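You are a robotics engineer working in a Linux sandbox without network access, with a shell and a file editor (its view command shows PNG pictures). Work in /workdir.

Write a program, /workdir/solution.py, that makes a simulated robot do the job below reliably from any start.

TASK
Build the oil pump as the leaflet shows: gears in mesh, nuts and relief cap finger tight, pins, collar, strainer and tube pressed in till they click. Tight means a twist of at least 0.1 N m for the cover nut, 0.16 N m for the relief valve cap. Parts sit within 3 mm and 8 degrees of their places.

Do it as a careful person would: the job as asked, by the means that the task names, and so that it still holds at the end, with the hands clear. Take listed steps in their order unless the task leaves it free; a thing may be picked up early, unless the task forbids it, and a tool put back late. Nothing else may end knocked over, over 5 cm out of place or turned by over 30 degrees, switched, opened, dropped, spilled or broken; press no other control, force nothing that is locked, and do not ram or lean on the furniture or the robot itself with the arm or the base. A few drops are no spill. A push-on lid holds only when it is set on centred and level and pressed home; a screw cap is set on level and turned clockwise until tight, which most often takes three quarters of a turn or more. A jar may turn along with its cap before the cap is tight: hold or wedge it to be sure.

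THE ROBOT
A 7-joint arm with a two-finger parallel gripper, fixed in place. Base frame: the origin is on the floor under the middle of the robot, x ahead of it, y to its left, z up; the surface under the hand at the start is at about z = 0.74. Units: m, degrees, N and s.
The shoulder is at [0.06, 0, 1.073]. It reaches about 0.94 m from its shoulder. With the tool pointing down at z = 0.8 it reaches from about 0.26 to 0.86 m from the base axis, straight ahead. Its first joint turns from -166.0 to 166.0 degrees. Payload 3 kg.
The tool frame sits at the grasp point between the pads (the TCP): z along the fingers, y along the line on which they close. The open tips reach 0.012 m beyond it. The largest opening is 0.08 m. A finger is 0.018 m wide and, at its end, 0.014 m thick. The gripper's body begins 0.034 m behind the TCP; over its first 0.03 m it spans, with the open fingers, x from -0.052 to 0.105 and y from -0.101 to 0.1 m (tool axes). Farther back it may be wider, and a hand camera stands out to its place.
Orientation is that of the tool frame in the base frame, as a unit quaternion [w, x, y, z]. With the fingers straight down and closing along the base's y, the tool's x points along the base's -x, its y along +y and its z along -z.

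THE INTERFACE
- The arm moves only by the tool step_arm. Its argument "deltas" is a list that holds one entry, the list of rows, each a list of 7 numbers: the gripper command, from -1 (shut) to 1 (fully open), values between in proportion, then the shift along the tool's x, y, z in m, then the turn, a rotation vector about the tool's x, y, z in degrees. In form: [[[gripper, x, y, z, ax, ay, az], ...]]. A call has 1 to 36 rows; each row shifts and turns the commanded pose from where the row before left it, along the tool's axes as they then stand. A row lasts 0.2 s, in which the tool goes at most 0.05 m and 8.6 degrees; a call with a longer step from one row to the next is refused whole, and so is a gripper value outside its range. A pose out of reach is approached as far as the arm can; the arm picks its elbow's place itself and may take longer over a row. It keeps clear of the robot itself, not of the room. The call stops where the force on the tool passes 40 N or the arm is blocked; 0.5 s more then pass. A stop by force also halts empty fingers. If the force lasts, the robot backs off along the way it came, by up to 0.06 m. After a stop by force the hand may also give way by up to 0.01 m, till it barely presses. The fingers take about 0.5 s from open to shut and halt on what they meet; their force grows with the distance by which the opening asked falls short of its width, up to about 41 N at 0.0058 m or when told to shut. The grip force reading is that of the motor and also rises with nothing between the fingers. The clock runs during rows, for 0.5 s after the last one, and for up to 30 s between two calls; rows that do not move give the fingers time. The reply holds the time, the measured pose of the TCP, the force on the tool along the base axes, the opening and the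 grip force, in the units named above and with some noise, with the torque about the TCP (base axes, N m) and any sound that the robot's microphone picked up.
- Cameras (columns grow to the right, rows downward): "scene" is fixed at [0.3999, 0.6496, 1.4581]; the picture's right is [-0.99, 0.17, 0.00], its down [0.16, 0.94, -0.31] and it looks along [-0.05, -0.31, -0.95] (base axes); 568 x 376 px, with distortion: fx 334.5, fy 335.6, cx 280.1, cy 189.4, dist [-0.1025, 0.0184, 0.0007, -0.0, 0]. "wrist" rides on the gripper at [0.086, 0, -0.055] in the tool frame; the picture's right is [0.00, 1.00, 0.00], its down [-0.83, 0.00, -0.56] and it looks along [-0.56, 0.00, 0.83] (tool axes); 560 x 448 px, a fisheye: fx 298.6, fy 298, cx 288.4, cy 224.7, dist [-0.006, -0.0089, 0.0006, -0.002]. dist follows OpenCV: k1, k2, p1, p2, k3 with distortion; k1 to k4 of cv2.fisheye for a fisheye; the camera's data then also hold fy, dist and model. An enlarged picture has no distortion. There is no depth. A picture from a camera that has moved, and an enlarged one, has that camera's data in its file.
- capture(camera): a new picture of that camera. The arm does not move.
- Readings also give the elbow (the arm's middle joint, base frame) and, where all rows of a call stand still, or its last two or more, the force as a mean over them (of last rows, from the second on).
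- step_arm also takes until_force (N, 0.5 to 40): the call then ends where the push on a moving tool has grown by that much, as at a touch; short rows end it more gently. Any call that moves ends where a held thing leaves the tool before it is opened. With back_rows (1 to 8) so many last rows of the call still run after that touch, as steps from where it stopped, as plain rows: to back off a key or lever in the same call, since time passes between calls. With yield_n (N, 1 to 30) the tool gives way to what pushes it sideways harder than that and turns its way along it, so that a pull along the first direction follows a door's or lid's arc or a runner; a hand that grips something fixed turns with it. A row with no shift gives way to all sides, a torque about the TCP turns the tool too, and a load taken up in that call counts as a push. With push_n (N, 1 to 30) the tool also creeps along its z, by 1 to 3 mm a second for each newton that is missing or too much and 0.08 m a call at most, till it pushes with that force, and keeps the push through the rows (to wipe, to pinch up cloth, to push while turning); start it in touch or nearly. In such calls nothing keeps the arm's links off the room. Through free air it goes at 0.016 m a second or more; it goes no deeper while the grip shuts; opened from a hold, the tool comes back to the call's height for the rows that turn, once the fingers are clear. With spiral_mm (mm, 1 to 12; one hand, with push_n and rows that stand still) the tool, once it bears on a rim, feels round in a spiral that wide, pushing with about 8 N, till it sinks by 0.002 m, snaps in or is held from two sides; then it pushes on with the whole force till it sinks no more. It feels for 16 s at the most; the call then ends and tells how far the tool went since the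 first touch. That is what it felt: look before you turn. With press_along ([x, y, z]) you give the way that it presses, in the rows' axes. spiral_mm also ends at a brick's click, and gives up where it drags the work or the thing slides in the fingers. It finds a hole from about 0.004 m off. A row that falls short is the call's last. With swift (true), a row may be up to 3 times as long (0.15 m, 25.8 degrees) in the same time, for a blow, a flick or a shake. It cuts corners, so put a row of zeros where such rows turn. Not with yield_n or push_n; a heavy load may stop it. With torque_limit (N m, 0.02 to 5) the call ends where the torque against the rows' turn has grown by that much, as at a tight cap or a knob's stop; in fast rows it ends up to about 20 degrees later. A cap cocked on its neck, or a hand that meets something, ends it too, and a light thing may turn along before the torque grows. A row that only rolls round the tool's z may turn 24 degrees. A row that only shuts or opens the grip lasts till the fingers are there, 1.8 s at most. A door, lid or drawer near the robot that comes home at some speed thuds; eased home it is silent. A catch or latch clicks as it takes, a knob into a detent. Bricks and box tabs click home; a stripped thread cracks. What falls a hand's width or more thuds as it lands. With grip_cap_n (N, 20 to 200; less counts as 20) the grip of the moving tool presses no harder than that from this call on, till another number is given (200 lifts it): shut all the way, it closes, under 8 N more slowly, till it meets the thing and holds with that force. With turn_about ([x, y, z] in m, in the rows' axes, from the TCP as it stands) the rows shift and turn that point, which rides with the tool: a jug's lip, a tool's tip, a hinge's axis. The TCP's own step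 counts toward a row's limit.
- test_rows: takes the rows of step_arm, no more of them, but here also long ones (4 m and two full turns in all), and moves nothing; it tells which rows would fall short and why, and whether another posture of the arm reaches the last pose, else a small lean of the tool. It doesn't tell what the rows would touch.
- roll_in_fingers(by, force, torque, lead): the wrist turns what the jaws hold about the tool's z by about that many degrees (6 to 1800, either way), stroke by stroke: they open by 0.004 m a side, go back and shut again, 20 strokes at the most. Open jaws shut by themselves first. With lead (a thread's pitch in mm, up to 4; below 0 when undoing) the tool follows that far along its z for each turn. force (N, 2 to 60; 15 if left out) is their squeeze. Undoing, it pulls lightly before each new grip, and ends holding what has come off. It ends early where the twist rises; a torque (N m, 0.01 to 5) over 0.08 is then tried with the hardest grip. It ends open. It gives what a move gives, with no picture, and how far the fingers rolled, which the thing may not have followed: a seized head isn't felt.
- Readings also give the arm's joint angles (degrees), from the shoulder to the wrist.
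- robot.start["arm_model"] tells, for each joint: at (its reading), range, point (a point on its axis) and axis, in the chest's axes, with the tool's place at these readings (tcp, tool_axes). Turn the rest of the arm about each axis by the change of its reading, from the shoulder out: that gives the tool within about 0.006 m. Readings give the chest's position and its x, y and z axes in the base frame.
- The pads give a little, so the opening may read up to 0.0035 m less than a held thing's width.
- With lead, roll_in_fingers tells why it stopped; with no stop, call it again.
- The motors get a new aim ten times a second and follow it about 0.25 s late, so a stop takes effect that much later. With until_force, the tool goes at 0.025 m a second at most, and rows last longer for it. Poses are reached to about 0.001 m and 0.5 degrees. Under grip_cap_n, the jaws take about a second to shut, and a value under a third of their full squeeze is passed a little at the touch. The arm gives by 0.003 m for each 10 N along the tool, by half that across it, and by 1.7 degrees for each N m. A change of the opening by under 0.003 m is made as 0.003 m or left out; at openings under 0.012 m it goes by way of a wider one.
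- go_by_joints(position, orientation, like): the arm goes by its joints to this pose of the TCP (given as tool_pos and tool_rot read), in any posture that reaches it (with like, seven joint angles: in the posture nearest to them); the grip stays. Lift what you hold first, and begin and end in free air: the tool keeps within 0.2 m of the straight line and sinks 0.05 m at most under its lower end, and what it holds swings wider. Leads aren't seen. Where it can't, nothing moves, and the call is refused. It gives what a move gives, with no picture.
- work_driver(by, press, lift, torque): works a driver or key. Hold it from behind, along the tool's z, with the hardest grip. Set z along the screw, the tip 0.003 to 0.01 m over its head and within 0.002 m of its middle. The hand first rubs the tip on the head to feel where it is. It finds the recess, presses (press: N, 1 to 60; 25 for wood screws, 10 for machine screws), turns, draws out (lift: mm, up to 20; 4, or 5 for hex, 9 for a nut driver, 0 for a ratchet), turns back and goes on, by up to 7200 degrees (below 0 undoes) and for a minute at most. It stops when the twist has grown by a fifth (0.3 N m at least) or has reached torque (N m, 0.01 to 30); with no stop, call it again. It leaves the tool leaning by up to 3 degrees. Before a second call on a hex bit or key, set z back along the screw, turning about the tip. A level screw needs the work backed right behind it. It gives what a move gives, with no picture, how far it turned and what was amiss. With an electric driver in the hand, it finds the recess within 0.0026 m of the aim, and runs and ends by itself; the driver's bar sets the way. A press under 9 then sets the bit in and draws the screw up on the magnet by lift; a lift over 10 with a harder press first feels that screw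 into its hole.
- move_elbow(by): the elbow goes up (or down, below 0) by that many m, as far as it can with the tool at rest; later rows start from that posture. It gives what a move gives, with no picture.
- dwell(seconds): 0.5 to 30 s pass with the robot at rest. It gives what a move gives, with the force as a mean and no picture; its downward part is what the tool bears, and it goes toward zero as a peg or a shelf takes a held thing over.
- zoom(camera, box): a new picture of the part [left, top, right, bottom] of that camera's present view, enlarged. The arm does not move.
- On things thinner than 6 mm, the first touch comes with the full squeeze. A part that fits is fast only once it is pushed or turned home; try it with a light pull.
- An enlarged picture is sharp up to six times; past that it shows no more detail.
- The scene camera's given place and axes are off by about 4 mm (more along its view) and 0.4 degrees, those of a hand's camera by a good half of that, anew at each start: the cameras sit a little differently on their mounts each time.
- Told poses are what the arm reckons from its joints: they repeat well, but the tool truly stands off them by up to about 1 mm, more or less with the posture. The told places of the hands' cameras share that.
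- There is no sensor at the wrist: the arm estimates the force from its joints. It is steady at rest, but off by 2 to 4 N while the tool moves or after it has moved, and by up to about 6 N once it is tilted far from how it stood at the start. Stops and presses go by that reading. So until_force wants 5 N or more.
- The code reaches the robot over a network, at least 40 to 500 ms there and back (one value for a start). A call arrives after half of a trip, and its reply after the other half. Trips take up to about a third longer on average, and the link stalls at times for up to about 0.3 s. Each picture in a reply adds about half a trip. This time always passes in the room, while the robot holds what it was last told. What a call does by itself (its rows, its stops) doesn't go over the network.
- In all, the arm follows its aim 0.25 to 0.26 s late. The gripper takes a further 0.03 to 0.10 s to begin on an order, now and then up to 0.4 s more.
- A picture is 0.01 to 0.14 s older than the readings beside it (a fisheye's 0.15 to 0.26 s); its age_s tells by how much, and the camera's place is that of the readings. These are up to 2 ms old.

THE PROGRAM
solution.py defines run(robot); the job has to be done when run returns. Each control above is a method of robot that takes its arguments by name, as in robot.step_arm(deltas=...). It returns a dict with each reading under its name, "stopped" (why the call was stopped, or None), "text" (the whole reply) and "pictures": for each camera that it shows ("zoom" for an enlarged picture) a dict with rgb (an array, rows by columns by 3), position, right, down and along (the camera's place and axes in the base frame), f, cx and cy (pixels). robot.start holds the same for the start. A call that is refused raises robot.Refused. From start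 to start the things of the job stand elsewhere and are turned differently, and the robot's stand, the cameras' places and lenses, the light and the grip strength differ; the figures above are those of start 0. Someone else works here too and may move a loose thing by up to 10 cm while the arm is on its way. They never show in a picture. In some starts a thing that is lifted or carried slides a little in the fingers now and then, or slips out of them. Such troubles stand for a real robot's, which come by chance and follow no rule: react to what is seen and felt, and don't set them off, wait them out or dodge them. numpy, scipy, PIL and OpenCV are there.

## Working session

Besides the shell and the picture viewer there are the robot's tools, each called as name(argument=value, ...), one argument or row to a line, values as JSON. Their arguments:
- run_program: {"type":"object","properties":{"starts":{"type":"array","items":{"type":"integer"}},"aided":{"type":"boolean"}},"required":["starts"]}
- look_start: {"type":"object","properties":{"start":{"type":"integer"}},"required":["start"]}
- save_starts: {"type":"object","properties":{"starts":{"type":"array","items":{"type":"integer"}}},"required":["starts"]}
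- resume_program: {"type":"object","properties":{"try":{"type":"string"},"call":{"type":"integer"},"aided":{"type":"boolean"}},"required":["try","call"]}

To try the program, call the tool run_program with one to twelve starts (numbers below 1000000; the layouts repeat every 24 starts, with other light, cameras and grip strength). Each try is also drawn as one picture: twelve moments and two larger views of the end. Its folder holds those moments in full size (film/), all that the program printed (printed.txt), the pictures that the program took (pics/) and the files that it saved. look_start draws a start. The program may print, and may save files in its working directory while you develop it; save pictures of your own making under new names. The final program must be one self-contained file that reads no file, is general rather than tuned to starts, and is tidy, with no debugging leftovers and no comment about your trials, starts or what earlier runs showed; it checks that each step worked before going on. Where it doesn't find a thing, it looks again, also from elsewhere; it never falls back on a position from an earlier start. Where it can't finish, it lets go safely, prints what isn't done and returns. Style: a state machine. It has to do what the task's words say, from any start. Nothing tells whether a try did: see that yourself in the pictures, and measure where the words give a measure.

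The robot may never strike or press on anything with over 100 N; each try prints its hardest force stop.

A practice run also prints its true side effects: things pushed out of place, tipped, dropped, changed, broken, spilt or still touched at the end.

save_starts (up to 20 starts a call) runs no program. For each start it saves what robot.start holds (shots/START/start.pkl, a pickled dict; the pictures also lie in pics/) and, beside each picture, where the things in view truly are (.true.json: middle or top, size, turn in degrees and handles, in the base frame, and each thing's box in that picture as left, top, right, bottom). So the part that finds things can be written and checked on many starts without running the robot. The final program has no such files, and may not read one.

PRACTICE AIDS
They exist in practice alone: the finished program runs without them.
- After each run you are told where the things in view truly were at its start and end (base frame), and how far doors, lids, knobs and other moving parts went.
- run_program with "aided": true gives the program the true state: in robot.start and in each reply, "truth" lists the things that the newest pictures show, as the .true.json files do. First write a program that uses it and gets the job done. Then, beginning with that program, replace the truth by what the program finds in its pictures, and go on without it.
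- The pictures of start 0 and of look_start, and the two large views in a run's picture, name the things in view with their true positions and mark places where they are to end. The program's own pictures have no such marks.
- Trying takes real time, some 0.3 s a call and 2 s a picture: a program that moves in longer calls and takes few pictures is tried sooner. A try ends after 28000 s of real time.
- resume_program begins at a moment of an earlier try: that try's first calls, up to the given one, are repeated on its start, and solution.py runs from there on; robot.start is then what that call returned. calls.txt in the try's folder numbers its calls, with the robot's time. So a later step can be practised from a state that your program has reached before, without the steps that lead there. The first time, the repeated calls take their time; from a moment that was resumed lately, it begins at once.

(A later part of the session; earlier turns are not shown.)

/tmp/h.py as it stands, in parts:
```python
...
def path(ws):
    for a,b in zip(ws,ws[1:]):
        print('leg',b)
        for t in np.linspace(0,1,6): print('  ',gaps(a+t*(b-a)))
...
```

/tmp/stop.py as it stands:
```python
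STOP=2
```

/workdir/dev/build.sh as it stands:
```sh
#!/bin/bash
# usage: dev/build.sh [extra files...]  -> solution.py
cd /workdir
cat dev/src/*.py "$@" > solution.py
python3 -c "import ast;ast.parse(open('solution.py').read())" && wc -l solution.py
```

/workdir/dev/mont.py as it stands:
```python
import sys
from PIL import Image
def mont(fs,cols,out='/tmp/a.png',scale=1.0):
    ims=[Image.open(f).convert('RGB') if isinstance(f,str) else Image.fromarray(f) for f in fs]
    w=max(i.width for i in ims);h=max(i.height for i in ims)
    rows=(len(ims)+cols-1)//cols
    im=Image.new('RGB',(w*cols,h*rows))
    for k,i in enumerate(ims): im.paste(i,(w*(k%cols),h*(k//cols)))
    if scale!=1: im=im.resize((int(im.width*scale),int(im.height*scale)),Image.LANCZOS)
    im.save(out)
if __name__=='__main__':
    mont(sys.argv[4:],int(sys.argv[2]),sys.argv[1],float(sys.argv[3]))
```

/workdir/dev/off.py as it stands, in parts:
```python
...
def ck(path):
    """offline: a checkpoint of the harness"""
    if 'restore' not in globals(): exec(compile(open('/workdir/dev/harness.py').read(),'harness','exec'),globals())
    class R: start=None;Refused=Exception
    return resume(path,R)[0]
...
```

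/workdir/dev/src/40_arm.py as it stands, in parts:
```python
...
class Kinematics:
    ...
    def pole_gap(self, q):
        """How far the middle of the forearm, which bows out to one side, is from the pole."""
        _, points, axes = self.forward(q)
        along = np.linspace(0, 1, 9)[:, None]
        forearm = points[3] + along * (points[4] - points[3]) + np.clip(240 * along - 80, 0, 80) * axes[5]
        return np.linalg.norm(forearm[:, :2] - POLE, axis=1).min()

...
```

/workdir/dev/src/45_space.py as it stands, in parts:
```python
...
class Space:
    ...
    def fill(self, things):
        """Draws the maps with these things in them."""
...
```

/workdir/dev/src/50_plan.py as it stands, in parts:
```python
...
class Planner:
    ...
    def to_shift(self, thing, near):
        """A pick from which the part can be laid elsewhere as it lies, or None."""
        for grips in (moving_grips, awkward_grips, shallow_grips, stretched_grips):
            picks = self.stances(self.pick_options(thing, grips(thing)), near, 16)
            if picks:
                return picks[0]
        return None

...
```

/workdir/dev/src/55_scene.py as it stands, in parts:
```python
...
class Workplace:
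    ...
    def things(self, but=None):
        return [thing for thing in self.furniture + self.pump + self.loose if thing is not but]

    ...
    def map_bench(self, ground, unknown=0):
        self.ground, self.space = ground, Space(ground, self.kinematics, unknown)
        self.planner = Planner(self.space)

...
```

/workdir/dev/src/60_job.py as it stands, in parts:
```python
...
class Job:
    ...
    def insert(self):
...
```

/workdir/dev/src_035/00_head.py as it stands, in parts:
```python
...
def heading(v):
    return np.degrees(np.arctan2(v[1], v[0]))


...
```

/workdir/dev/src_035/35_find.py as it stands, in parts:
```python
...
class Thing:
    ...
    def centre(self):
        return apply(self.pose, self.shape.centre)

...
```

```bash
cd /workdir; cat runs/043_start44/log.txt | cut -c1-220; cat runs/043_start44/printed.txt; cat runs/043_start44/calls.txt | tail -32 | cut -c1-200; ls runs/043_start44
```

```text
[68 t0] step 16 choose -> APPROACH cpu 6.1 strainer q0.60 at [253.9 551.  761.7] lean 75.6 NUDGE joints [ 55.  37.   7. 115.  25.  43.  40.]
   [69 t91.1] go_by_joints  {} p [286.4 500.9 867.7] F [0.2 0.1 0.4] M [ 0.23 -0.18  0.23] w 80.0 g 0  
   [70 t92.1] dwell  {} p [286.6 501.  867.7] F [0.3 0.2 0.2] M [ 0.2  -0.18  0.29] w 80.0 g 0  
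 sight strainer q0.60 at [253.9 551.  761.7] lean 75.6 -> strainer q0.59 at [254.4 550.8 761.7] lean 75.7 truth: none
[71 t92] step 16 approach -> NUDGE cpu 0.6 
   [72 t94.9] step_arm 6 {} p [286.8 500.6 867.6] F [-1.  -1.3  0.8] M [ 0.32 -0.17  0.12] w 0.0 g 35  
   [73 t101.1] step_arm 28 {'until_force': 8} p [287.2 500.2 757.2] F [-0.8 -0.7  0.2] M [ 0.27 -0.18  0.35] w 0.0 g 35  
   [74 t105.0] step_arm 17 {'until_force': 8} p [279.  548.  757.6] F [-0.1 -1.1  0.1] M [ 0.32 -0.33  0.15] w 0.0 g 35  
   [75 t105.9] step_arm 1 {} p [280.  542.4 757. ] F [-0.2 -0.7 -0.2] M [ 0.18 -0.13 -0.05] w 0.0 g 35  
   [76 t107.9] step_arm 7 {} p [280.2 542.6 857.9] F [-0.2  0.6 -0.8] M [ 0.21 -0.18 -0.03] w 0.0 g 35  
[76 t108] step 16 nudge -> SEARCH cpu 0.0 
   [77 t109.0] step_arm 1 {} p [280.3 542.8 858. ] F [-0.2  0.5 -0.4] M [ 0.23 -0.2  -0.05] w 80.0 g 0  
   [78 t110.2] step_arm 2 {} p [274.4 550.7 906.1] F [-0.2 -0.6  0.4] M [ 0.33 -0.06  0.13] w 80.0 g 0  
   [79 t111.2] dwell  {} p [274.5 550.8 906.1] F [-0.1 -0.5  0.4] M [ 0.31 -0.06  0.14] w 80.0 g 0  
   [81 t113.5] go_by_joints  {} p [259.  570.3 906.5] F [ 0.2 -0.9  0.1] M [0.36 0.1  0.2 ] w 80.0 g 0  
   [82 t114.5] dwell  {} p [259.1 570.3 906.7] F [ 0.4 -1.   0.2] M [0.37 0.11 0.19] w 80.0 g 0  
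[83 t114] step 16 search -> CHOOSE cpu 7.8 
      idler gear q0.76 at [-228.2  624.1  753.5] lean 0.2
      drive gear q0.62 at [-102.   343.   786.2] lean 0.3
      cover q0.80 at [392.3 357.6 754. ] lean 0.2
      sprocket q0.64 at [406.3 491.5 757.9] lean 0.3
      tube q0.61 at [534.6 673.6 752.6] lean 93.3
      pin q0.59 at [ 32.3 411.7 747.5] lean 89.6
      pin q0.65 at [206.2 316.9 747.5] lean 89.6
      spindle q0.73 at [-233.3  419.3  748.3] lean 89.9
      nut q0.73 at [416.5 702.2 747. ] lean 0.3
      nut q0.72 at [373.4 734.3 747. ] lean 0.2
      nut q0.69 at [ 68.2 714.8 747. ] lean 0.3
      nut q0.68 at [263.3 358.5 747. ] lean 0.1
      plunger q0.82 at [  2.2 730.7 752.2] lean 0.4
      spring q0.85 at [251.6 628.9 755.7] lean 0.2
      cap q0.86 at [157.1 349.3 753.3] lean 0.2
      collar q0.75 at [551.5 352.1 747.2] lean 7.7
      strainer q0.84 at [255.  577.  761.2] lean 75.5
      missing []
[83 t114] step 16 choose -> APPROACH cpu 0.1 strainer q0.84 at [255.  577.  761.2] lean 75.5 SHIFT joints [52. 49.  9. 95. 37. 62. 41.]
   [84 t124.3] go_by_joints  {} p [265.6 575.5 872.4] F [ 0.  -1.3 -1. ] M [ 0.2  -0.26 -0.07] w 80.0 g 0  
   [85 t125.4] dwell  {} p [265.5 575.5 872.7] F [-0.4 -1.1  0. ] M [ 0.23 -0.28  0.01] w 80.0 g 0  
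 sight strainer q0.84 at [255.  577.  761.2] lean 75.5 -> strainer q0.75 at [255.1 577.4 761.5] lean 76.4 truth: none
[86 t125] step 16 approach -> GRASP cpu 0.4 
   [87 t127.0] step_arm 1 {} p [265.5 575.5 872.7] F [-0.4 -1.2  0.1] M [ 0.24 -0.3   0.  ] w 33.8 g 0  
   [88 t128.1] step_arm 3 {} p [265.6 575.7 820. ] F [ 0.  -1.2 -0.1] M [ 0.51 -0.04  0.13] w 33.8 g 0  
   [89 t131.7] step_arm 15 {'until_force': 8} p [265.9 575.7 763.8] F [-0.6 -0.6 -0.4] M [ 0.31 -0.17  0.11] w 33.8 g 0  
   [90 t132.7] dwell  {} p [265.9 575.7 763.9] F [-0.5 -0.6 -0.4] M [ 0.33 -0.18  0.1 ] w 33.8 g 0  
   [92 t133.9] step_arm 1 {} p [266.  575.7 764. ] F [-1.  -0.3 -0.3] M [ 0.32 -0.3   0.11] w 18.9 g 45  
  HOLD 20 34 [-2.21  0.11 31.54] opening 18.9
   [93 t134.9] dwell  {} p [266.  575.7 764. ] F [-1.1 -0.2 -0.2] M [ 0.33 -0.32  0.1 ] w 18.9 g 45  
   [95 t136.2] step_arm 2 {} p [265.6 575.4 793.9] F [-0.3 -1.6 -2.8] M [0.28 0.15 0.04] w 18.9 g 44  
   [96 t137.3] dwell  {} p [265.5 575.4 793.9] F [-0.3 -1.5 -2.8] M [0.3  0.15 0.02] w 18.9 g 45  
 inspect strainer support 0.7896684303292558 moved [-0.55 -0.35 -0.  ] turned [0.31 0.33 0.49] centre in tool [ 5.66 -0.2   9.92] world [255.07 576.48 790.96] lean 76.2 truth: none
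[97 t137] step 16 grasp -> SET_DOWN cpu 0.6 
66 85.8 s go_by_joints
67 86.8 s dwell
68 83.0 s zoom
69 91.1 s go_by_joints
70 92.1 s dwell
71 92.2 s zoom
72 94.9 s step_arm
73 101.1 s step_arm
74 105.0 s step_arm
75 105.9 s step_arm
76 107.9 s step_arm
77 109.0 s step_arm
78 110.2 s step_arm
79 111.2 s dwell
80 111.3 s zoom
81 113.5 s go_by_joints
82 114.5 s dwell
83 114.6 s zoom
84 124.3 s go_by_joints
85 125.4 s dwell
86 125.4 s zoom
87 127.0 s step_arm
88 128.1 s step_arm
89 131.7 s step_arm
90 132.7 s dwell
91 132.8 s zoom
92 133.9 s step_arm
93 134.9 s dwell
94 135.0 s zoom
95 136.2 s step_arm
96 137.3 s dwell
97 137.3 s zoom
calls.txt
ck_0068_s16.pkl
film
film.png
log.txt
o0071_sight.jpg
o0086_sight.jpg
o0091_open.jpg
o0094_shut.jpg
o0097_hand.jpg
pics
printed.txt
solution.py
v0071.jpg
v0080.jpg
v0083.jpg
v0086.jpg
v0091.jpg
v0094.jpg
v0097.jpg
views.jsonl
```

View /workdir/runs/043_start44/film.png

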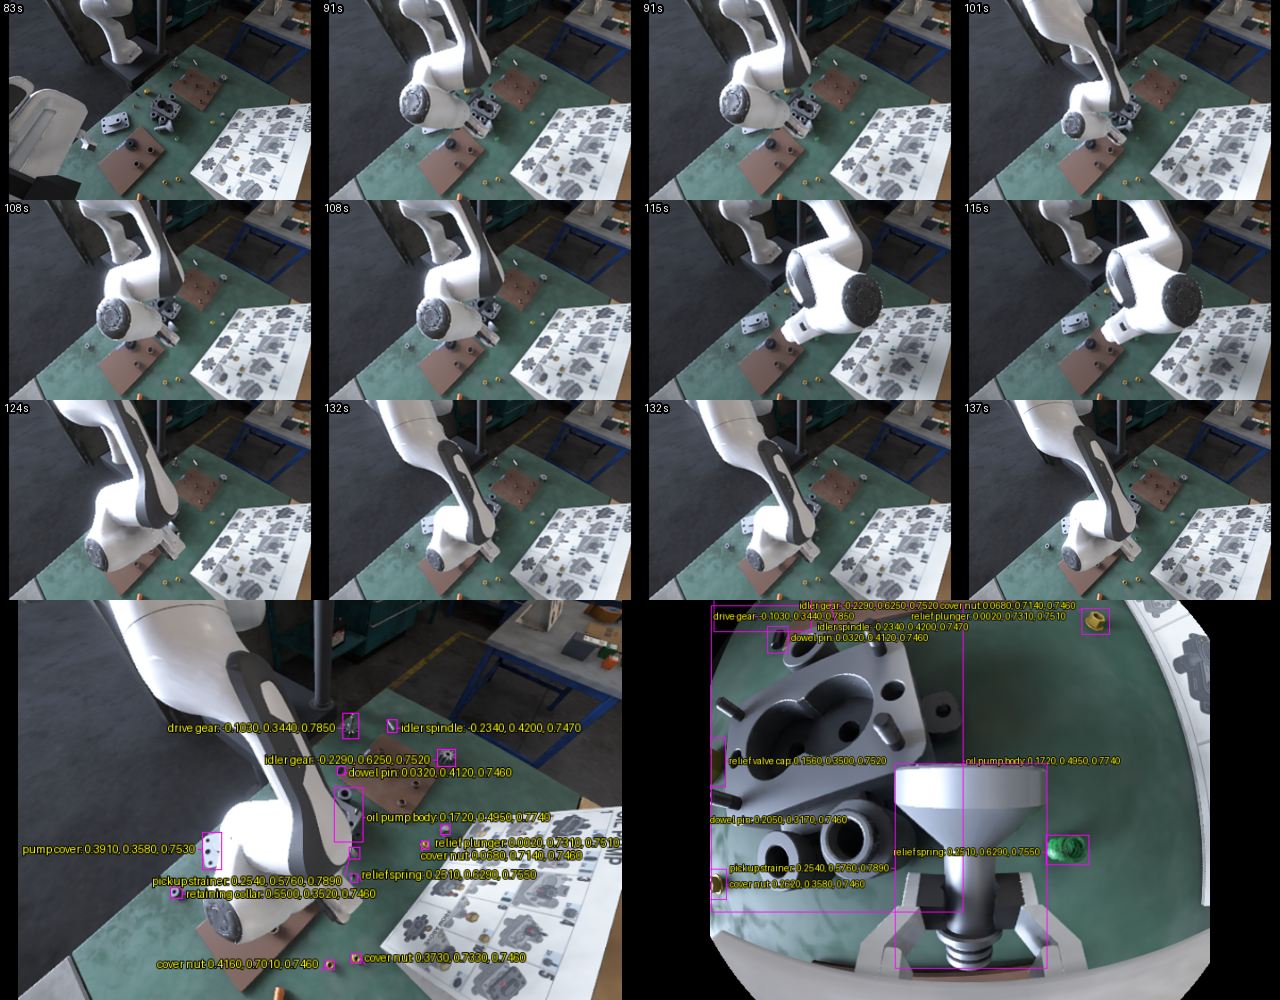

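```bash
cd /workdir; cat dev/off.py; ls runs/*/ck_*s0.pkl | head -60; sed -n 1,249p dev/src/40_arm.py
```

```text
"""offline: everything of the solution + loaders"""
import os;os.environ['OPENBLAS_NUM_THREADS']='1'
import sys,glob,json,pickle,time
import numpy as np
np.set_printoptions(precision=2,suppress=True,linewidth=170)
sys.path.insert(0,'/workdir/dev')
from mont import mont
for _f in sorted(glob.glob('/workdir/dev/src/*.py')): exec(compile(open(_f).read(),_f,'exec'))
_view_init=View.__init__
def _keep_rgb(self,picture,*a,**k): _view_init(self,picture,*a,**k);self.rgb=picture['rgb']
if not hasattr(View,'keeps'): View.__init__=_keep_rgb;View.keeps=True
def load_views(d,camera=None):
    L=json.load(open(d+'/log.json'));cam=camera or Camera(np.array(L[0]['mount']));V=[]
    for e in L:
        p={k:(np.array(v) if isinstance(v,list) else v) for k,v in e['pic'].items()}
        p['rgb']=cv2.imread(d+'/'+e['file'])[:,:,::-1].copy()
        v=View(p,cam,e['opening']);v.e=e;v.name=e['name'];V.append(v)
    return cam,V
def start_of(n): return pickle.load(open(f'/workdir/shots/{n}/start.pkl','rb'))
def truth_of(n):
    out=[]
    srcs=[json.load(open(f)) for f in glob.glob(f'/workdir/shots/{n}/pics/*.true.json')]
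    srcs+=[e['truth'] for e in json.load(open(f'/workdir/data/{n}/log.json')) if e.get('truth')]
    for s in srcs:
        for t in (s['things'] if isinstance(s,dict) else s):
            if 'centre' in t and not any(o['name']==t['name'] and np.linalg.norm(np.subtract(o['centre'],t['centre']))<.01 for o in out): out.append(t)
    return out
def draw(shape,T,view,occ=(),im=None,k=1.0,col=(255,0,0)):
    if im is None: im=cv2.resize(view.rgb,None,fx=k,fy=k,interpolation=cv2.INTER_CUBIC)
    e=find_edges(shape,T,view,0.6,occ,most=4000)
    if e is None: return im
    for u,o in zip(view.project(apply(T,e.points)),e.outline):
        u=(u+.5)*k-.5
        cv2.circle(im,(int(round(u[0]*8)),int(round(u[1]*8))),5,col if o else (255,255,0),-1,cv2.LINE_AA,3)
    return im
def sheet(path,ims,cols):
    h=max(i.shape[0] for i in ims);w=max(i.shape[1] for i in ims);rows=-(-len(ims)//cols)
    out=np.zeros((rows*h,cols*w,3),np.uint8)
    for k,i in enumerate(ims): out[k//cols*h:k//cols*h+i.shape[0],k%cols*w:k%cols*w+i.shape[1]]=i
    cv2.imwrite(path,out[:,:,::-1])
NAME={'dowel pin':'pin','idler spindle':'spindle','idler gear':'idler gear','drive gear':'drive gear','pump cover':'cover','cover nut':'nut','relief plunger':'plunger','relief spring':'spring','relief valve cap':'cap','drive sprocket':'sprocket','retaining collar':'collar','outlet tube':'tube','pickup strainer':'strainer'}
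ALL=['pin']*2+['nut']*4+[n for n in PARTS if n not in('pin','nut')]
def scene(n):
    cam,V=load_views(f'/workdir/data/{n}');cam.mount[:3,3]=(85.8,0,-55)
    cam.correction,table,known=pickle.load(open('/workdir/data/large.pkl','rb'))[n]
    g=Ground(table,V[:2]);known=[Thing(*k) for k in known];g.lay(known[1:]);known[0]=climb(known[0],[Evidence(v,[],g) for v in V if v.name in('over','tile')])
    return cam,V,g,known
def crop(thing,view,size=150,others=()):
    c=view.project(thing.centre);r=max(thing.shape.radius*1.35,18)*view.scale(thing.centre);k=size/(2*r)
    im=cv2.warpAffine(view.rgb,np.array([[k,0,-k*(c[0]-r)],[0,k,-k*(c[1]-r)]]),(size,size),flags=cv2.INTER_CUBIC)
    im=np.clip(im*(150/np.percentile(im,90)),0,255).astype(np.uint8)
    for t in (thing,*others):
        e=find_edges(t.shape,t.pose,view,0.6,most=160)
        if e:
            for u in view.project(apply(t.pose,e.points)): cv2.circle(im,tuple(np.round((u-c+r)*k*8).astype(int).tolist()),4,(255,0,0),-1,cv2.LINE_AA,3)
    cv2.putText(im,f'{thing.name[:6]} {thing.quality:.2f}',(2,10),0,.38,(255,255,0));return im
def ck(path):
    """offline: a checkpoint of the harness"""
    if 'restore' not in globals(): exec(compile(open('/workdir/dev/harness.py').read(),'harness','exec'),globals())
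    class R: start=None;Refused=Exception
    return resume(path,R)[0]
def run_views(d,camera=None):
    out={}
    for l in open(d+'/views.jsonl'):
        e=json.loads(l);T=np.array(e['told']);cam=camera or Camera(np.array(e['mount']),np.array(e['corr']),np.array(e['mat']))
        out[e['n']]=(lambda e=e,T=T,cam=cam:View(dict(right=T[:3,0],down=T[:3,1],along=T[:3,2],position=T[:3,3]/1000,f=e['f'],cx=e['c'][0],cy=e['c'][1],rgb=cv2.imread(f"{d}/v{e['n']:04d}.jpg")[:,:,::-1].copy()),cam,e['opening']))
    return out
runs/025_start0/ck_0065_s0.pkl
runs/025_start1/ck_0065_s0.pkl
runs/025_start2/ck_0062_s0.pkl
runs/025_start7/ck_0065_s0.pkl
runs/026_start27/ck_0065_s0.pkl
runs/026_start28/ck_0065_s0.pkl
runs/026_start29/ck_0059_s0.pkl
runs/026_start33/ck_0062_s0.pkl
runs/026_start34/ck_0065_s0.pkl
runs/026_start35/ck_0065_s0.pkl
runs/027_start51/ck_0065_s0.pkl
runs/027_start54/ck_0065_s0.pkl
runs/028_start73/ck_0065_s0.pkl
runs/028_start76/ck_0065_s0.pkl
runs/028_start77/ck_0059_s0.pkl
runs/028_start79/ck_0065_s0.pkl
runs/028_start80/ck_0065_s0.pkl
runs/028_start81/ck_0062_s0.pkl
runs/029_start101/ck_0059_s0.pkl
runs/029_start103/ck_0065_s0.pkl
runs/029_start107/ck_0065_s0.pkl
runs/029_start74/ck_0062_s0.pkl
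runs/029_start75/ck_0065_s0.pkl
runs/029_start78/ck_0065_s0.pkl
runs/029_start82/ck_0065_s0.pkl
runs/029_start98/ck_0062_s0.pkl
runs/030_start120/ck_0065_s0.pkl
runs/030_start121/ck_0065_s0.pkl
runs/030_start123/ck_0065_s0.pkl
runs/030_start124/ck_0065_s0.pkl
runs/030_start126/ck_0065_s0.pkl
runs/030_start128/ck_0065_s0.pkl
runs/030_start129/ck_0062_s0.pkl
runs/030_start130/ck_0065_s0.pkl
runs/031_start144/ck_0065_s0.pkl
runs/031_start145/ck_0065_s0.pkl
runs/031_start147/ck_0065_s0.pkl
runs/031_start150/ck_0065_s0.pkl
runs/031_start152/ck_0065_s0.pkl
runs/031_start154/ck_0065_s0.pkl
runs/034_start27/ck_0065_s0.pkl
runs/034_start35/ck_0065_s0.pkl
runs/034_start37/ck_0065_s0.pkl
runs/034_start39/ck_0062_s0.pkl
runs/037_start68/ck_0056_s0.pkl


# ---------------------------------------------------------------- the arm

POLE = np.array([-160.0, 170.0])    # the tall pole on the robot's stand
POLE_GAP = 85                       # how far the middle of the forearm should keep from it


class Trouble(Exception):
    """A step did not go as planned."""


def expect(condition, trouble):
    if not condition:
        raise Trouble(trouble)


class Kinematics:
    """Forward and inverse kinematics from the arm model that the robot tells at the start."""

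    def __init__(self, start):
        model = start['arm_model']
        chest = pose(np.array(start['chest axes']).T, 1000 * np.array(start['chest position']))
        self.zero, self.limits = np.array(model['at']), np.array(model['range'])
        self.points = apply(chest, 1000 * np.array(model['point']))
        self.axes = unit(np.array(model['axis']) @ chest[:3, :3].T)
        self.tool = chest @ pose(Rotation.from_matrix(np.array(model['tool_axes']).T).as_matrix(),
                                 1000 * np.array(model['tcp']))
        self.shoulder = self.points[1]
        self.cross = np.array([np.cross(np.eye(3), axis) for axis in self.axes])
        self.square = self.cross @ self.cross

    def forward(self, q):
        angle = np.radians(q - self.zero)[:, None, None]
        turns = np.eye(3) + np.sin(angle) * self.cross + (1 - np.cos(angle)) * self.square
        R, t = np.eye(3), np.zeros(3)
        points, axes = np.empty((7, 3)), np.empty((7, 3))
        for i in range(7):
            points[i], axes[i] = R @ self.points[i] + t, R @ self.axes[i]
            R = R @ turns[i]
            t = points[i] - R @ self.points[i]
        return pose(R, t) @ self.tool, points, axes

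    def within_reach(self, T):
        """A quick test, from the wrist's distance to the shoulder."""
        to_shoulder = self.shoulder - (T[:3, 3] - 210.4 * T[:3, 2])
        along = to_shoulder @ T[:3, 2]
        return np.hypot(np.linalg.norm(to_shoulder - along * T[:3, 2]) - 88, along) < 717

    def solve(self, T, seed, comfort=0.3):
        """Joint angles for the pose, found from the seed, or None."""
        q = np.array(seed, float)
        low, high = self.limits[:, 0] + 5, self.limits[:, 1] - 5
        low[3] = 30
        for k in range(40):
            now, points, axes = self.forward(q)
            error = np.r_[(T[:3, 3] - now[:3, 3]) / 300, cv2.Rodrigues(T[:3, :3] @ now[:3, :3].T)[0].ravel()]
            if np.abs(error).max() < 1e-3 and (k > 8 or not comfort):
                return q
            J = np.vstack([np.cross(axes, now[:3, 3] - points).T / 300, axes.T])
            right = J.T @ np.linalg.inv(J @ J.T + 1e-3 * np.eye(6))
            step = np.degrees(right @ error)
            if comfort and k < 10:
                wish = np.clip(q, low + 25, high - 25) - q
                wish[2] -= 0.5 * (q[2] - seed[2])
                step += comfort * (wish - right @ (J @ wish))
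            q = np.clip(q + step * min(1, 25 / max(np.abs(step).max(), 1e-9)), low, high)
        return None

    def postures(self, T):
        """Elbow-up joint angles that reach the pose, with the elbow swung aside where the pole is in the way."""
        if not self.within_reach(T):
            return []
        found = []
        for twist, bend in [(0, 50)] if T[2, 2] < -0.8 else [(0, 50), (100, 70), (-100, 70)]:
            q = self.posture(T, 0, twist, bend)
            for aside in (20, 40, 60):
                if q is not None and self.pole_gap(q) < POLE_GAP:
                    swung = self.posture(T, aside, twist, bend)
                    if swung is not None and swung[1] > 5 and self.pole_gap(swung) > self.pole_gap(q):
                        q = swung
            if q is not None and all(np.abs(q - other).max() > 15 for other in found):
                found.append(q)
        return found

    def posture(self, T, aside, twist, bend):
        """Joint angles for the pose with about that swing of the elbow, and twist and bend of the wrist; or None."""
        azimuth = heading(T[:3, 3] - 200 * T[:3, 2] - self.shoulder)
        seed = np.array([azimuth - 0.8 * aside, 20, aside, 110, twist, bend, 0.0])
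        start = self.forward(seed)[0]
        x = inverse(start)[:3, :3] @ (swing(T[:3, 2], start[:3, 2]) @ T)[:3, 0]
        seed[6] = wrap(heading(x) + 45) - 45
        return self.solve(T, np.clip(seed, *self.limits.T))

    def pole_gap(self, q):
        """How far the middle of the forearm, which bows out to one side, is from the pole."""
        _, points, axes = self.forward(q)
        along = np.linspace(0, 1, 9)[:, None]
        forearm = points[3] + along * (points[4] - points[3]) + np.clip(240 * along - 80, 0, 80) * axes[5]
        return np.linalg.norm(forearm[:, :2] - POLE, axis=1).min()

    def strain(self, q):
        """Grows as joints near their ends or the arm its full stretch."""
        room = np.minimum(q - self.limits[:, 0], self.limits[:, 1] - q)
        return np.sum(np.maximum(0, 1 - room / 25) ** 2) + max(0, 1 - (q[3] - 30) / 30) ** 2 + (q[2] / 120) ** 2


class Arm:
    """The robot's controls in mm and base-frame poses; keeps track of the commanded pose."""

    def __init__(self, robot):
        self.robot = robot
        self.kinematics = Kinematics(robot.start)
        self.offset, self.sightings, self.clicks = np.zeros(3), [], 0
        self._read(robot.start)
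        self.aim, self.asked = self.tool, 80.0
        wrist = robot.start['pictures']['wrist']
        self.lens = {key: wrist[key] for key in ('f', 'fy', 'cx', 'cy', 'dist')}
        self.frame = np.array(wrist['rgb'].shape[1::-1])
        self.camera = Camera(inverse(pose(self.kinematics.tool[:3, :3], self.tool[:3, 3])) @ told_camera_pose(wrist))

    def _read(self, reply):
        w, x, y, z = reply['tool_rot']
        self.tool = pose(Rotation.from_quat([x, y, z, w]).as_matrix(), 1000 * np.array(reply['tool_pos']) + self.offset)
        self.joints = np.array(reply['joint angles'], float)
        self.force = np.array(reply.get('mean force', reply['ft_force']), float)
        self.opening, self.stopped = 1000 * reply['opening'], reply.get('stopped')
        self.clicks += any(sound in str(reply.get('heard')) for sound in ('snap', 'click'))
        return reply

    def _rows(self, poses):
        rows, last = [], self.aim
        for T in poses:
            step = inverse(last) @ T
            rows.append([self.asked / 40 - 1, *(step[:3, 3] / 1000), *rotation_vector(step)])
            last = T
        return [[[float(value) for value in row] for row in rows]]

    def follow(self, poses, **options):
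        """Runs one row for each pose; tells whether all of them ran and the arm reached about the last."""
        for first in range(0, len(poses), 36):
            part = poses[first:first + 36]
            reply = self._read(self.robot.step_arm(deltas=self._rows(part), **options))
            self.aim = self.tool if self.stopped or 'out of reach' in reply['text'] else part[-1]
            if self.stopped or np.linalg.norm((self.aim - part[-1])[:3, 3]) > 15:
                return False
        return True

    def line(self, target, stride=30.0, start=None):
        """Poses along the straight way to the target, stride mm apart at the most."""
        start = self.aim if start is None else start
        way, spin = target[:3, 3] - start[:3, 3], rotation_vector(target @ inverse(start))
        count = int(max(1, np.ceil(np.linalg.norm(way) / stride), np.ceil(np.linalg.norm(spin) / 8)))
        return [pose(cv2.Rodrigues(np.radians(spin * s))[0] @ start[:3, :3], start[:3, 3] + way * s)
                for s in np.arange(1, count + 1) / count]

    def move(self, target, stride=30.0, rest=0, **options):
        if not rest and np.allclose(target, self.aim, atol=1e-6):
            return True
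        return self.follow(self.line(target, stride) + [target] * rest, **options)

    def _by_joints(self, target, joints):
        """Asks for one move by the joints; tells whether the robot took it on."""
        x, y, z, w = Rotation.from_matrix(target[:3, :3]).as_quat()
        position = (target[:3, 3] - self.offset) / 1000
        try:
            self._read(self.robot.go_by_joints(position=position.tolist(), like=np.array(joints).tolist(),
                                               orientation=np.array([w, x, y, z]).tolist()))
        except self.robot.Refused:
            return False
        self.aim = self.tool if self.stopped else target
        return True

    def jump(self, target, joints, splits=2):
        """Goes by the joints; a move that is refused is made in halves, and at last along a straight line."""
        if self._by_joints(target, joints):
            return not self.stopped
        if not splits:
            return self.move(target)
        middle = (self.joints + joints) / 2
        return (self.jump(self.kinematics.forward(middle)[0], middle, splits - 1)
                and self.jump(target, joints, splits - 1))

    def bend(self, joints):
        """Turns the joints to these angles by short moves; tells whether they got there."""
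        stops = np.linspace(self.joints, joints, int(np.abs(joints - self.joints).max() // 25) + 2)[1:]
        return all(self._by_joints(self.kinematics.forward(q)[0], q) and not self.stopped for q in stops)

    def leave_pole(self):
        """Swings an arm that stands near the pole to its front. One hooked behind it gets there by way of upright."""
        first = np.eye(7)[0]
        beyond = heading(self.tool[:3, 3] - self.kinematics.shoulder) - 90
        if beyond > 10 and not self.bend(self.joints - beyond * first):
            away = self.joints + 12 * first
            upright_behind = [away[0], -20, away[2], 25, 0, 0, away[6]]
            for joints in (away, upright_behind, [30, 0, 0, 25, 0, 0, 30], [60, -10, 0, 120, 0, 70, 60]):
                self.bend(joints)

    def expect_arrival(self, arrived):
        expect(arrived, f'the arm did not get there ({self.stopped or "out of reach"})')

    def feel_for_hole(self, force):
        """Feels round on a rim till the held part sinks, and pushes it on with the force."""
        down = self.aim[:3, :3].T @ -Z
        if self.follow([self.aim] * 8, push_n=force, spiral_mm=3, press_along=down.tolist()):
            self.jump(self.tool, self.joints)

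    def roll(self, degrees, squeeze, thread):
        """Turns what is between the fingers clockwise; gives how far they rolled and whether the twist stopped them."""
        reply = self._read(self.robot.roll_in_fingers(by=float(degrees), force=squeeze, torque=thread.torque,
                                                      lead=thread.pitch))
        self.aim, self.asked = self.tool, self.opening
        return reply.get('fingers rolled', 0), 'twist' in (reply['stopped'] or '')

    def set_opening(self, width, **options):
        self.asked = float(np.clip(width, 0, 80))
        return self.follow([self.aim], **options)

    def rest(self, seconds=0.5):
        self._read(self.robot.dwell(seconds=seconds))

    def picture(self, point, size):
        """An enlarged wrist picture that shows size mm around the point."""
        local = apply(inverse(self.tool @ self.camera.mount @ self.camera.correction), point)
        lens = self.lens
        matrix = np.array([[lens['f'], 0, lens['cx']], [0, lens['fy'], lens['cy']], [0, 0, 1]], float)
        middle = cv2.fisheye.distortPoints(np.array([[local[:2] / local[2]]]), matrix, np.array(lens['dist'], float))
        half = np.clip(lens['f'] * np.arctan(size / 2 / np.linalg.norm(local)), self.frame[0] / 12, self.frame[1] / 2)
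        middle = np.clip(middle.ravel(), half, self.frame - half)
        reply = self.robot.zoom(camera='wrist', box=[float(v) for v in (*(middle - half), *(middle + half))])
        view = View(reply['pictures']['zoom'], self.camera, self.opening)
        self._align(view)
        return view

    def _align(self, view):
        """Takes up the small offset between the told places of the tool and of its camera; the camera's count."""
        R = self.tool[:3, :3]
        gap = view.told[:3, 3] - self.tool[:3, 3] + self.offset
        self.sightings.append(np.c_[R, np.eye(3), gap])
        rows = np.vstack([*self.sightings, np.c_[np.zeros((3, 3)), 0.7 * np.eye(3), np.zeros(3)]])
        self.camera.mount[:3, 3] = np.linalg.lstsq(rows[:, :6], rows[:, 6], rcond=None)[0][:3]
        change = shift(*gap - R @ self.camera.mount[:3, 3] - self.offset)
        self.offset, self.tool, self.aim = self.offset + change[:3, 3], change @ self.tool, change @ self.aim


def tool_down(yaw, tilt=0.0):
    """Fingers down with the camera's side towards yaw; a positive tilt lowers that side."""
    x = level(yaw)
    return pose(np.column_stack([x, np.cross(-Z, x), -Z])) @ turn(Y, -tilt)
```

```bash
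cd /workdir; cat dev/src/55_scene.py dev/src/45_space.py
```

```text
# ---------------------------------------------------------------- moving about and looking

BENCH = 740.0
NO_LOAD = np.empty((0, 3))


class Workplace:
    """What is known of the bench, and the moves and looks that rest on it."""

    def __init__(self, arm):
        self.arm, self.kinematics = arm, arm.kinematics
        self.ground = self.space = self.planner = self.body = self.hold = None
        self.furniture = []     # the leaflet and the boards
        self.loose = []         # the parts that lie about
        self.fitted = []        # the parts on the pump, with their poses in the body's frame
        self.ruled_out = []     # finds that a closer look did not bear out

    @property
    def pump(self):
        return [self.body] + [Thing(part.name, self.body.pose @ part.pose) for part in self.fitted] if self.body else []

    def things(self, but=None):
        return [thing for thing in self.furniture + self.pump + self.loose if thing is not but]

    def held(self, view):
        return [Thing(self.hold.name, view.tool @ self.hold.pose)] if self.hold else []

    def hiders(self, view, but=None):
        """What may be in the way of a look at the pump, as (shape, pose)."""
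        things = self.pump + self.held(view) + hand_things(view.tool, view.opening)
        return [(thing.shape, thing.pose) for thing in things if thing.name != but]

    def map_bench(self, ground, unknown=0):
        self.ground, self.space = ground, Space(ground, self.kinematics, unknown)
        self.planner = Planner(self.space)

    def travel(self, tool, joints):
        """Goes to a pose in free air by a way that is clear."""
        arm, space = self.arm, self.space
        space.fill(self.things())
        aside, turned = np.hypot(*(tool - arm.aim)[:2, 3]), np.linalg.norm(rotation_vector(tool @ inverse(arm.aim)))
        if aside > 10 or turned > 10:
            load, opening = self.hold.load if self.hold else NO_LOAD, max(arm.opening, arm.asked)
            for spare in (8, 50, 100):
                first, last = (raised(T, max(space.travel_rise(T, opening, load) + spare, 0)) for T in (arm.aim, tool))
                arm.expect_arrival(arm.move(first))
                end = self.kinematics.solve(last, joints, 0)
                way = end is not None and self.planner.way(arm.joints, end, opening, load)
                if way:
                    break
            else:
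                self.planner.failed.append(tool)
                raise Trouble('there is no clear way for the arm')
            stops = [self.kinematics.forward(q)[0] for q in way[:-1]] + [last]
            arm.expect_arrival(all(map(arm.jump, stops, way)))
        arm.expect_arrival(arm.move(tool))

    def hover(self, stance, height):
        """Goes to that height over a stance."""
        tool = raised(stance.tool, height)
        joints = self.kinematics.solve(tool, stance.joints, 0)
        self.travel(tool, stance.joints if joints is None else joints)

    def viewpoints(self, point, distance, sides):
        """Options (cost, tool) that show the point from that far, for each side (yaw, elevation)."""
        for yaw, elevation in sides:
            R = tool_down(yaw, 60 - elevation)[:3, :3]
            eye = point + distance * (np.cos(np.radians(elevation)) * level(yaw) + np.sin(np.radians(elevation)) * Z)
            yield (90 - elevation) / 40, pose(R, eye - R @ self.arm.camera.mount[:3, 3])

    def look(self, point, distance, size, sides=tuple(itertools.product(range(0, 360, 30), (88, 74, 60)))):
        """A view of size mm around the point, from the handiest of the sides; None if the arm reaches none."""
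        self.space.fill(self.things())
        options = [o for o in self.viewpoints(point, distance, sides) if self.space.travel_rise(o[1], 80, NO_LOAD) < 0]
        for stance in self.planner.stances(options, self.arm.joints, 12)[:1]:
            self.travel(stance.tool, stance.joints)
            return self.snap(point, size)
        return None

    def snap(self, point, size):
        self.arm.rest()
        return self.arm.picture(point, size)

    def overview(self, point):
        """A wide view from high above; needs no map."""
        options = self.viewpoints(point, 560, itertools.product(range(0, 360, 30), (88, 76)))
        stances = [Stance(tool, q, cost + self.kinematics.strain(q) + np.abs(q - self.arm.joints).max() / 200)
                   for cost, tool in options for q in self.kinematics.postures(tool)
                   if self.kinematics.pole_gap(q) > POLE_GAP]
        if stances:
            stance = min(stances, key=lambda stance: stance.cost)
            self.arm.jump(stance.tool, stance.joints)
        return self.snap(point, 1100)

    def bench_axes(self):
        """The middle of the mat's front edge, and the directions along that edge and away from the robot."""
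        outline = np.c_[self.ground.outline, np.full(4, self.ground.table)]
        edges = [(a + b) / 2 for a, b in zip(outline, np.roll(outline, 1, axis=0))]
        front = min(edges, key=lambda middle: np.hypot(*middle[:2]))
        away = unit(outline.mean(0) - front)
        return front, np.cross(Z, away), away

    def find_furniture(self):
        """Finds the mat, the leaflet and the body in wide views."""
        arm = self.arm
        arm.leave_pole()
        arm.move(raised(arm.aim, max(BENCH + 380 - arm.aim[2, 3], 0)))
        ahead = heading(arm.tool[:3, 3] - self.kinematics.shoulder)
        views = [self.overview(self.kinematics.shoulder * [1, 1, 0] + 580 * level(ahead) + BENCH * Z)]
        self.ground = Ground(BENCH, views)
        front, along, away = self.bench_axes()
        middle = front + 230 * away - along * (front @ along)
        points = sorted((middle + side * along for side in (-240, 0, 280)),
                        key=lambda point: np.linalg.norm(point - arm.tool[:3, 3]))
        views += [self.overview(point) for point in points[1:]]
        self.map_bench(Ground(BENCH, views), unknown=95)
        self.furniture, self.body = [], None
        leaflet = find_large('leaflet', views, [], self.ground)
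        self.furniture = [leaflet] if leaflet else []
        self.body = find_large('body', views, self.furniture, self.ground)
        expect(self.body, 'the pump body is not to be seen')
        return views

    def calibrate_camera(self):
        """Corrects the camera from close views of the body, and measures the bench's height by it."""
        centre, views = self.body.centre, []
        outward = heading(centre - self.kinematics.shoulder)
        for yaw, elevation, distance in ((270, 70, 280), (20, 80, 300), (90, 80, 300), (180, 62, 240)):
            sides = [(outward + yaw + offset, elevation) for offset in (0, 25, -25)]
            views += filter(None, [self.look(centre, distance, 210, sides)])
        self.arm.set_opening(PAD_GAP)
        pads = self.snap(apply(self.arm.tool, [0, 0, -5]), 80)
        self.arm.set_opening(80)
        self.body = Thing('body', calibrate(self.arm.camera, self.body.pose, views, pads))
        self.ground.table = self.body.pose[2, 3]

    def tiles(self, rows=(110, 310)):
        """Views that cover the bench in reach, one after the other."""
        front, along, away = self.bench_axes()
        front -= along * (front @ along)
        sides = np.arange(-480, 601, 180)[::int(np.sign(-self.arm.tool[:3, 3] @ along)) or 1]
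        for k, depth in enumerate(rows):
            for side in sides[::1 if k % 2 == 0 else -1]:
                point = front + depth * away + side * along
                if self.ground.margin(point) > 0 and np.hypot(*(point - self.kinematics.shoulder)[:2]) < 920:
                    yield from filter(None, [self.look(point, 440, 380)])

    def survey(self):
        """Finds all that is on the bench."""
        overviews = self.find_furniture()
        self.calibrate_camera()
        tiles = list(self.tiles())
        self.furniture = [climb(self.ground.lower(leaflet), [Evidence(v, [], self.ground) for v in overviews + tiles])
                          for leaflet in self.furniture]
        boards = max((self.find_boards(names, overviews, tiles) for names in itertools.permutations(BOARDS)),
                     key=lambda boards: sum(board.quality for board in boards))
        self.furniture += boards
        self.ground.lay(boards + [self.body])
        for _ in range(2):
            self.loose += detect(self.missing(seat.name for seat in SEATS), tiles, self.things(), self.ground)
        self.map_bench(self.ground)

    def find_boards(self, names, overviews, tiles):
        """The boards, found in that order in the wide views and fitted to the closer ones either way round."""
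        boards = []
        for name in names:
            known = self.things() + boards
            rough = find_large(name, overviews, known, self.ground)
            if rough:
                evidences = [Evidence(view, known, self.ground) for view in tiles if view.sees(rough.centre, -60)]
                hiders = {evidence.view: evidence.hiders() for evidence in evidences}
                poses = [relocate(rough.shape, rough.pose @ turn(Z, flip), list(hiders), 21, 8, hiders.get)
                         for flip in (0, 180)]
                boards.append(max((judge(Thing(name, T), evidences) for T in poses), key=lambda board: board.quality))
        return boards

    def follow_body(self):
        """Measures the body's place anew from where the hand is; tells whether it was still about there."""
        view = self.snap(self.body.centre, 200)
        hiders = self.hiders(view, but='body')
        T = relocate(self.body.shape, self.body.pose, [view], 4, 1.5, lambda _: hiders)
        if edge_support(self.body.shape, T, [view], lambda _: hiders) > 0.55:
            self.body.pose = T
            return True
        return False

    def find_body_again(self):
        view = self.look(self.body.centre, 440, 420)
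        body = view and find_large('body', [view], self.furniture + self.held(view), self.ground)
        expect(body, 'the pump body is not to be seen')
        poses = [relocate(body.shape, T, [view], 10, 5) for T in (self.body.pose, body.pose)]
        self.body = Thing('body', max(poses, key=lambda T: edge_support(body.shape, T, [view])))
        self.ground.lay(self.ground.boards + [self.body])

    def looks_round(self, point, distance, size, turns, elevations=(80, 68)):
        """Views of a point from sides that lie these turns from the present one, or as near to them as may be."""
        for yaw in heading(self.arm.tool[:3, 0]) + np.array(turns):
            tries = (itertools.product(yaw + np.array(offsets), elevations)
                     for offsets in ((0, 25, -25), (50, -50, 80, -80), (110, -110, 145, -145, 180)))
            yield from itertools.islice(filter(None, (self.look(point, distance, size, sides) for sides in tries)), 1)

    def missing(self, needed):
        return list((Counter(needed) - Counter(thing.name for thing in self.loose)).elements())

    def take_stock(self, views, needed):
        """Forgets the parts whose places the views show bare, and finds those of the needed ones that are missing."""
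        for evidence in (Evidence(view, self.furniture + self.pump, self.ground) for view in views):
            self.loose = [thing for thing in self.loose if not evidence.denies(thing)]
        for ways in (attitudes, leanings):
            self.loose += detect(self.missing(needed), views, self.things(), self.ground, self.ruled_out, ways=ways)

    def check_top(self, base, needed):
        """Looks for missing parts beside these things and on them; gives what may lie on them, however doubtful."""
        if not (base and self.missing(needed)):
            return []
        views = list(self.looks_round(base[0].centre, 290, 290, (0, 90, 180, 270)))
        self.take_stock(views, needed)
        finds = [find_on_top(name, views, base, self.ground) for name in sorted(set(self.missing(needed)))]
        finds = [part for part in finds if part.quality > 0.2 and not among(part, self.ruled_out)]
        self.loose += [part for part in finds if part.quality > 0.3]
        return finds

    def hunt(self, needed, last_seen):
        """Looks for missing parts: where one was last seen, at the pump, all over, on the cover, then for all anew."""
        self.ground.lay(self.ground.boards + self.pump)
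        for distance, size in ((240, 170), (380, 340)):
            if last_seen is not None and self.missing(needed):
                point = np.r_[last_seen[:2], self.ground.table + 10]
                self.take_stock(list(self.looks_round(point, distance, size, (0, 100))), needed)
        doubtful = self.check_top(self.pump, needed)
        if self.missing(needed):
            self.take_stock(list(self.tiles((50, 210, 370))), needed)
        doubtful += self.check_top([part for part in self.loose if part.name == 'cover'], needed)
        if needed[0] not in (part.name for part in self.loose):
            tiles = list(self.tiles())
            self.loose = detect(needed, tiles, self.furniture + self.pump, self.ground, self.ruled_out, least=0.4)
            for part in sorted(doubtful, key=lambda part: -part.quality):
                if part.name in self.missing(needed):
                    self.loose.append(part)


# ---------------------------------------------------------------- free space

def box_points(x0, x1, y0, y1, z0, z1, spacing):
    """Points on the faces of a box."""
    ticks = [np.linspace(a, b, int(np.ceil((b - a) / spacing)) + 1) for a, b in ((x0, x1), (y0, y1), (z0, z1))]
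    grid = np.stack(np.meshgrid(*ticks), -1).reshape(-1, 3)
    return grid[np.any((grid == grid.min(0)) | (grid == grid.max(0)), axis=1)]


def tube_points(radius, z0, z1, spacing):
    ring = radius * circle_points(np.arange(0, 360, np.degrees(spacing / radius)))
    return np.vstack([np.c_[ring, np.full(len(ring), z)] for z in np.arange(z0, z1 + 1, spacing)])


PAD_MIDDLE = 2.8  # along the tool's z
FINGER = np.vstack([box_points(-9, 9, 0, 14.5, -6.2, 12, 3), box_points(-10, 10, 9, 22, -14, -6, 3.4),
                    box_points(-11, 11, 11, 28, -36, -14, 4.4)])
HAND = np.vstack([box_points(-23, 23, -101, 101, -60, -35, 9), box_points(-32, 32, -101, 101, -104, -60, 11),
                  box_points(-53, -26, -16, 16, -90, -48, 9), box_points(32, 88, -15, 15, -85, -60, 10),
                  apply(shift(86, 0, -55) @ turn(Y, -34), box_points(-12, 12, -15, 15, -24, 1, 9)),
                  tube_points(46, -160, -100, 12), tube_points(58, -260, -164, 16)])
BALL = unit(np.array([d for d in itertools.product((-1, 0, 1), (-1, 0, 1), (-1, 0)) if any(d)], float))
SURROUNDS = np.array([radius * level(angle) for radius in (50, 90, 130) for angle in range(0, 360, 20)])
TIGHT, WIDE, LOOSE = 2, 8, 25  # sideways gaps to keep: for fingers, for the hand, and on the way


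def finger_points(opening):
    one = FINGER + [0, opening / 2, 0]
    return np.vstack([one, one * [1, -1, 1]])


class Space:
    """Height maps of the bench with all that is on it, widened by each gap.

    unknown is the height that has to be allowed for things not yet found.
    """

    def __init__(self, ground, kinematics, unknown=0):
        self.ground, self.kinematics = ground, kinematics
        self.corner = ground.outline.min(0) - 200
        self.bare = np.full(np.ceil(np.ptp(ground.outline, axis=0) + 400).astype(int)[::-1], 150, np.uint8)
        middle = ground.outline.mean(0)
        known = ground.outline + 70 * unit(ground.outline - middle)
        front = np.argsort(np.linalg.norm(known, axis=1))[:2]
        across = unit(known[front].mean(0) - middle)
        known = cv2.convexHull(np.vstack([known, known[front] + 900 * across]).astype(np.float32))
        cv2.fillConvexPoly(self.bare, np.round(known - self.corner).astype(np.int32), unknown)
        self.patches, self.things, self.maps = {}, None, {}

    def fill(self, things):
        """Draws the maps with these things in them."""
        if things == self.things:
            return
        self.things = list(things)
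        self.maps = {gap: self.bare.copy() for gap in (TIGHT, WIDE, LOOSE)}
        for thing in things:
            key = (thing.name, thing.pose.round(1).tobytes())
            if key not in self.patches:
                low, heights = height_patch(thing, [*self.corner, self.ground.table], LOOSE + 4)
                self.patches[key] = {gap: (low, grown(heights, gap)) for gap in self.maps}
            for gap, chart in self.maps.items():
                stamp(chart, *self.patches[key][gap])

    def top(self, points, gap):
        cells = np.clip((points[..., :2] - self.corner + 0.5).astype(int), 0, np.array(self.bare.shape[::-1]) - 1)
        return self.ground.table + self.maps[gap][cells[..., 1], cells[..., 0]]

    def depth(self, points, gap):
        """How far the points would have to rise to be clear; below 0 if they are."""
        return float(np.max(self.top(points, gap) - points[:, 2]))

    def clutter(self, spots):
        """The mean height of what stands round each spot."""
        return np.clip(self.top(spots[..., None, :] + SURROUNDS, LOOSE) - self.ground.table - 8, 0, 50).mean(-1)

    def rise(self, tool, *openings):
        """How far the hand would have to rise from that pose to work there with these openings."""
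        fingers = apply(tool, np.vstack([finger_points(opening) for opening in openings]))
        return max(self.depth(fingers, TIGHT) + 1, self.depth(apply(tool, HAND), WIDE) + 3)

    def link_depth(self, joints):
        _, points, axes = self.kinematics.forward(joints)
        elbow, wrist = points[3], points[4]
        centres = [elbow + s * (wrist - elbow) for s in (0, 0.25, 0.5, 0.75, 1)]
        centres += [centre + side * axes[5] for centre in centres[3:] for side in (-65, 65)]
        return self.depth((np.array(centres)[:, None] + 58 * BALL).reshape(-1, 3), LOOSE) + 8

    def travel_rise(self, tool, opening, load):
        """How far the hand, with the load's points (tool frame), would have to rise to be free to travel."""
        points = np.vstack([finger_points(opening)[::7], HAND[::3], load])
        return self.depth(apply(tool, points), LOOSE) + 25
```

```bash
cd /workdir; cat > /tmp/t_all.py <<'EOF'
import sys
sys.path.insert(0,'/workdir/dev')
from off import *
import off
seen={}
for p in sorted(glob.glob('/workdir/runs/*/ck_*_s0.pkl'),reverse=True)+['/workdir/runs/041_start20/ck_0056_s16.pkl']:
    n=int(p.split('_start')[1].split('/')[0])%24
    if n==20 and 's16' not in p: continue
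    seen.setdefault(n,p)
part=int(sys.argv[1])
for n,p in sorted(seen.items())[part::2]:
    try: job=ck(p)
    except Exception as e: print(n,'cannot load',e);continue
    pl=job.place;pl.fitted=[]
    pl.map_bench(pl.ground)
    K=pl.kinematics
    out=[]
    for t in pl.loose:
        ow=(t.centre-K.shoulder)[:2]
        if heading(np.r_[ow,0])<95 and heading(np.r_[ow,0])>-150: continue
        pl.space.fill(pl.things(but=t))
        a=pl.planner.to_shift(t,job.arm.joints)
        out.append(f"{t.name}@{t.centre[:2].round()} "+('ok gap %.0f'%K.pole_gap(a.joints) if a else 'NONE'))
    print(n,p.split('/')[-2],out,flush=True)
EOF
(timeout 400 python /tmp/t_all.py 0 > /tmp/a0.txt 2>&1 &  timeout 400 python /tmp/t_all.py 1 > /tmp/a1.txt 2>&1; wait); cat /tmp/a0.txt /tmp/a1.txt | cut -c1-420
```

```text
0 031_start144 []
2 029_start98 []
4 030_start124 []
6 031_start150 []
8 031_start152 ['pin@[  7. 597.] ok gap 215', 'cap@[ -7. 546.] ok gap 203']
10 031_start154 []
13 034_start37 []
20 041_start20 ['idler gear@[-229.  624.] ok gap 137', 'drive gear@[-104.  343.] ok gap 96', 'spindle@[-234.  420.] ok gap 91']
1 031_start145 []
3 034_start27 []
5 029_start101 []
7 029_start103 []
9 030_start129 []
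11 034_start35 []
15 034_start39 []
```

```bash
cd /workdir; echo "STOP=5" > /tmp/stop.py; dev/build.sh dev/harness.py dev/joblog.py /tmp/stop.py
```

```text
2823 solution.py
```

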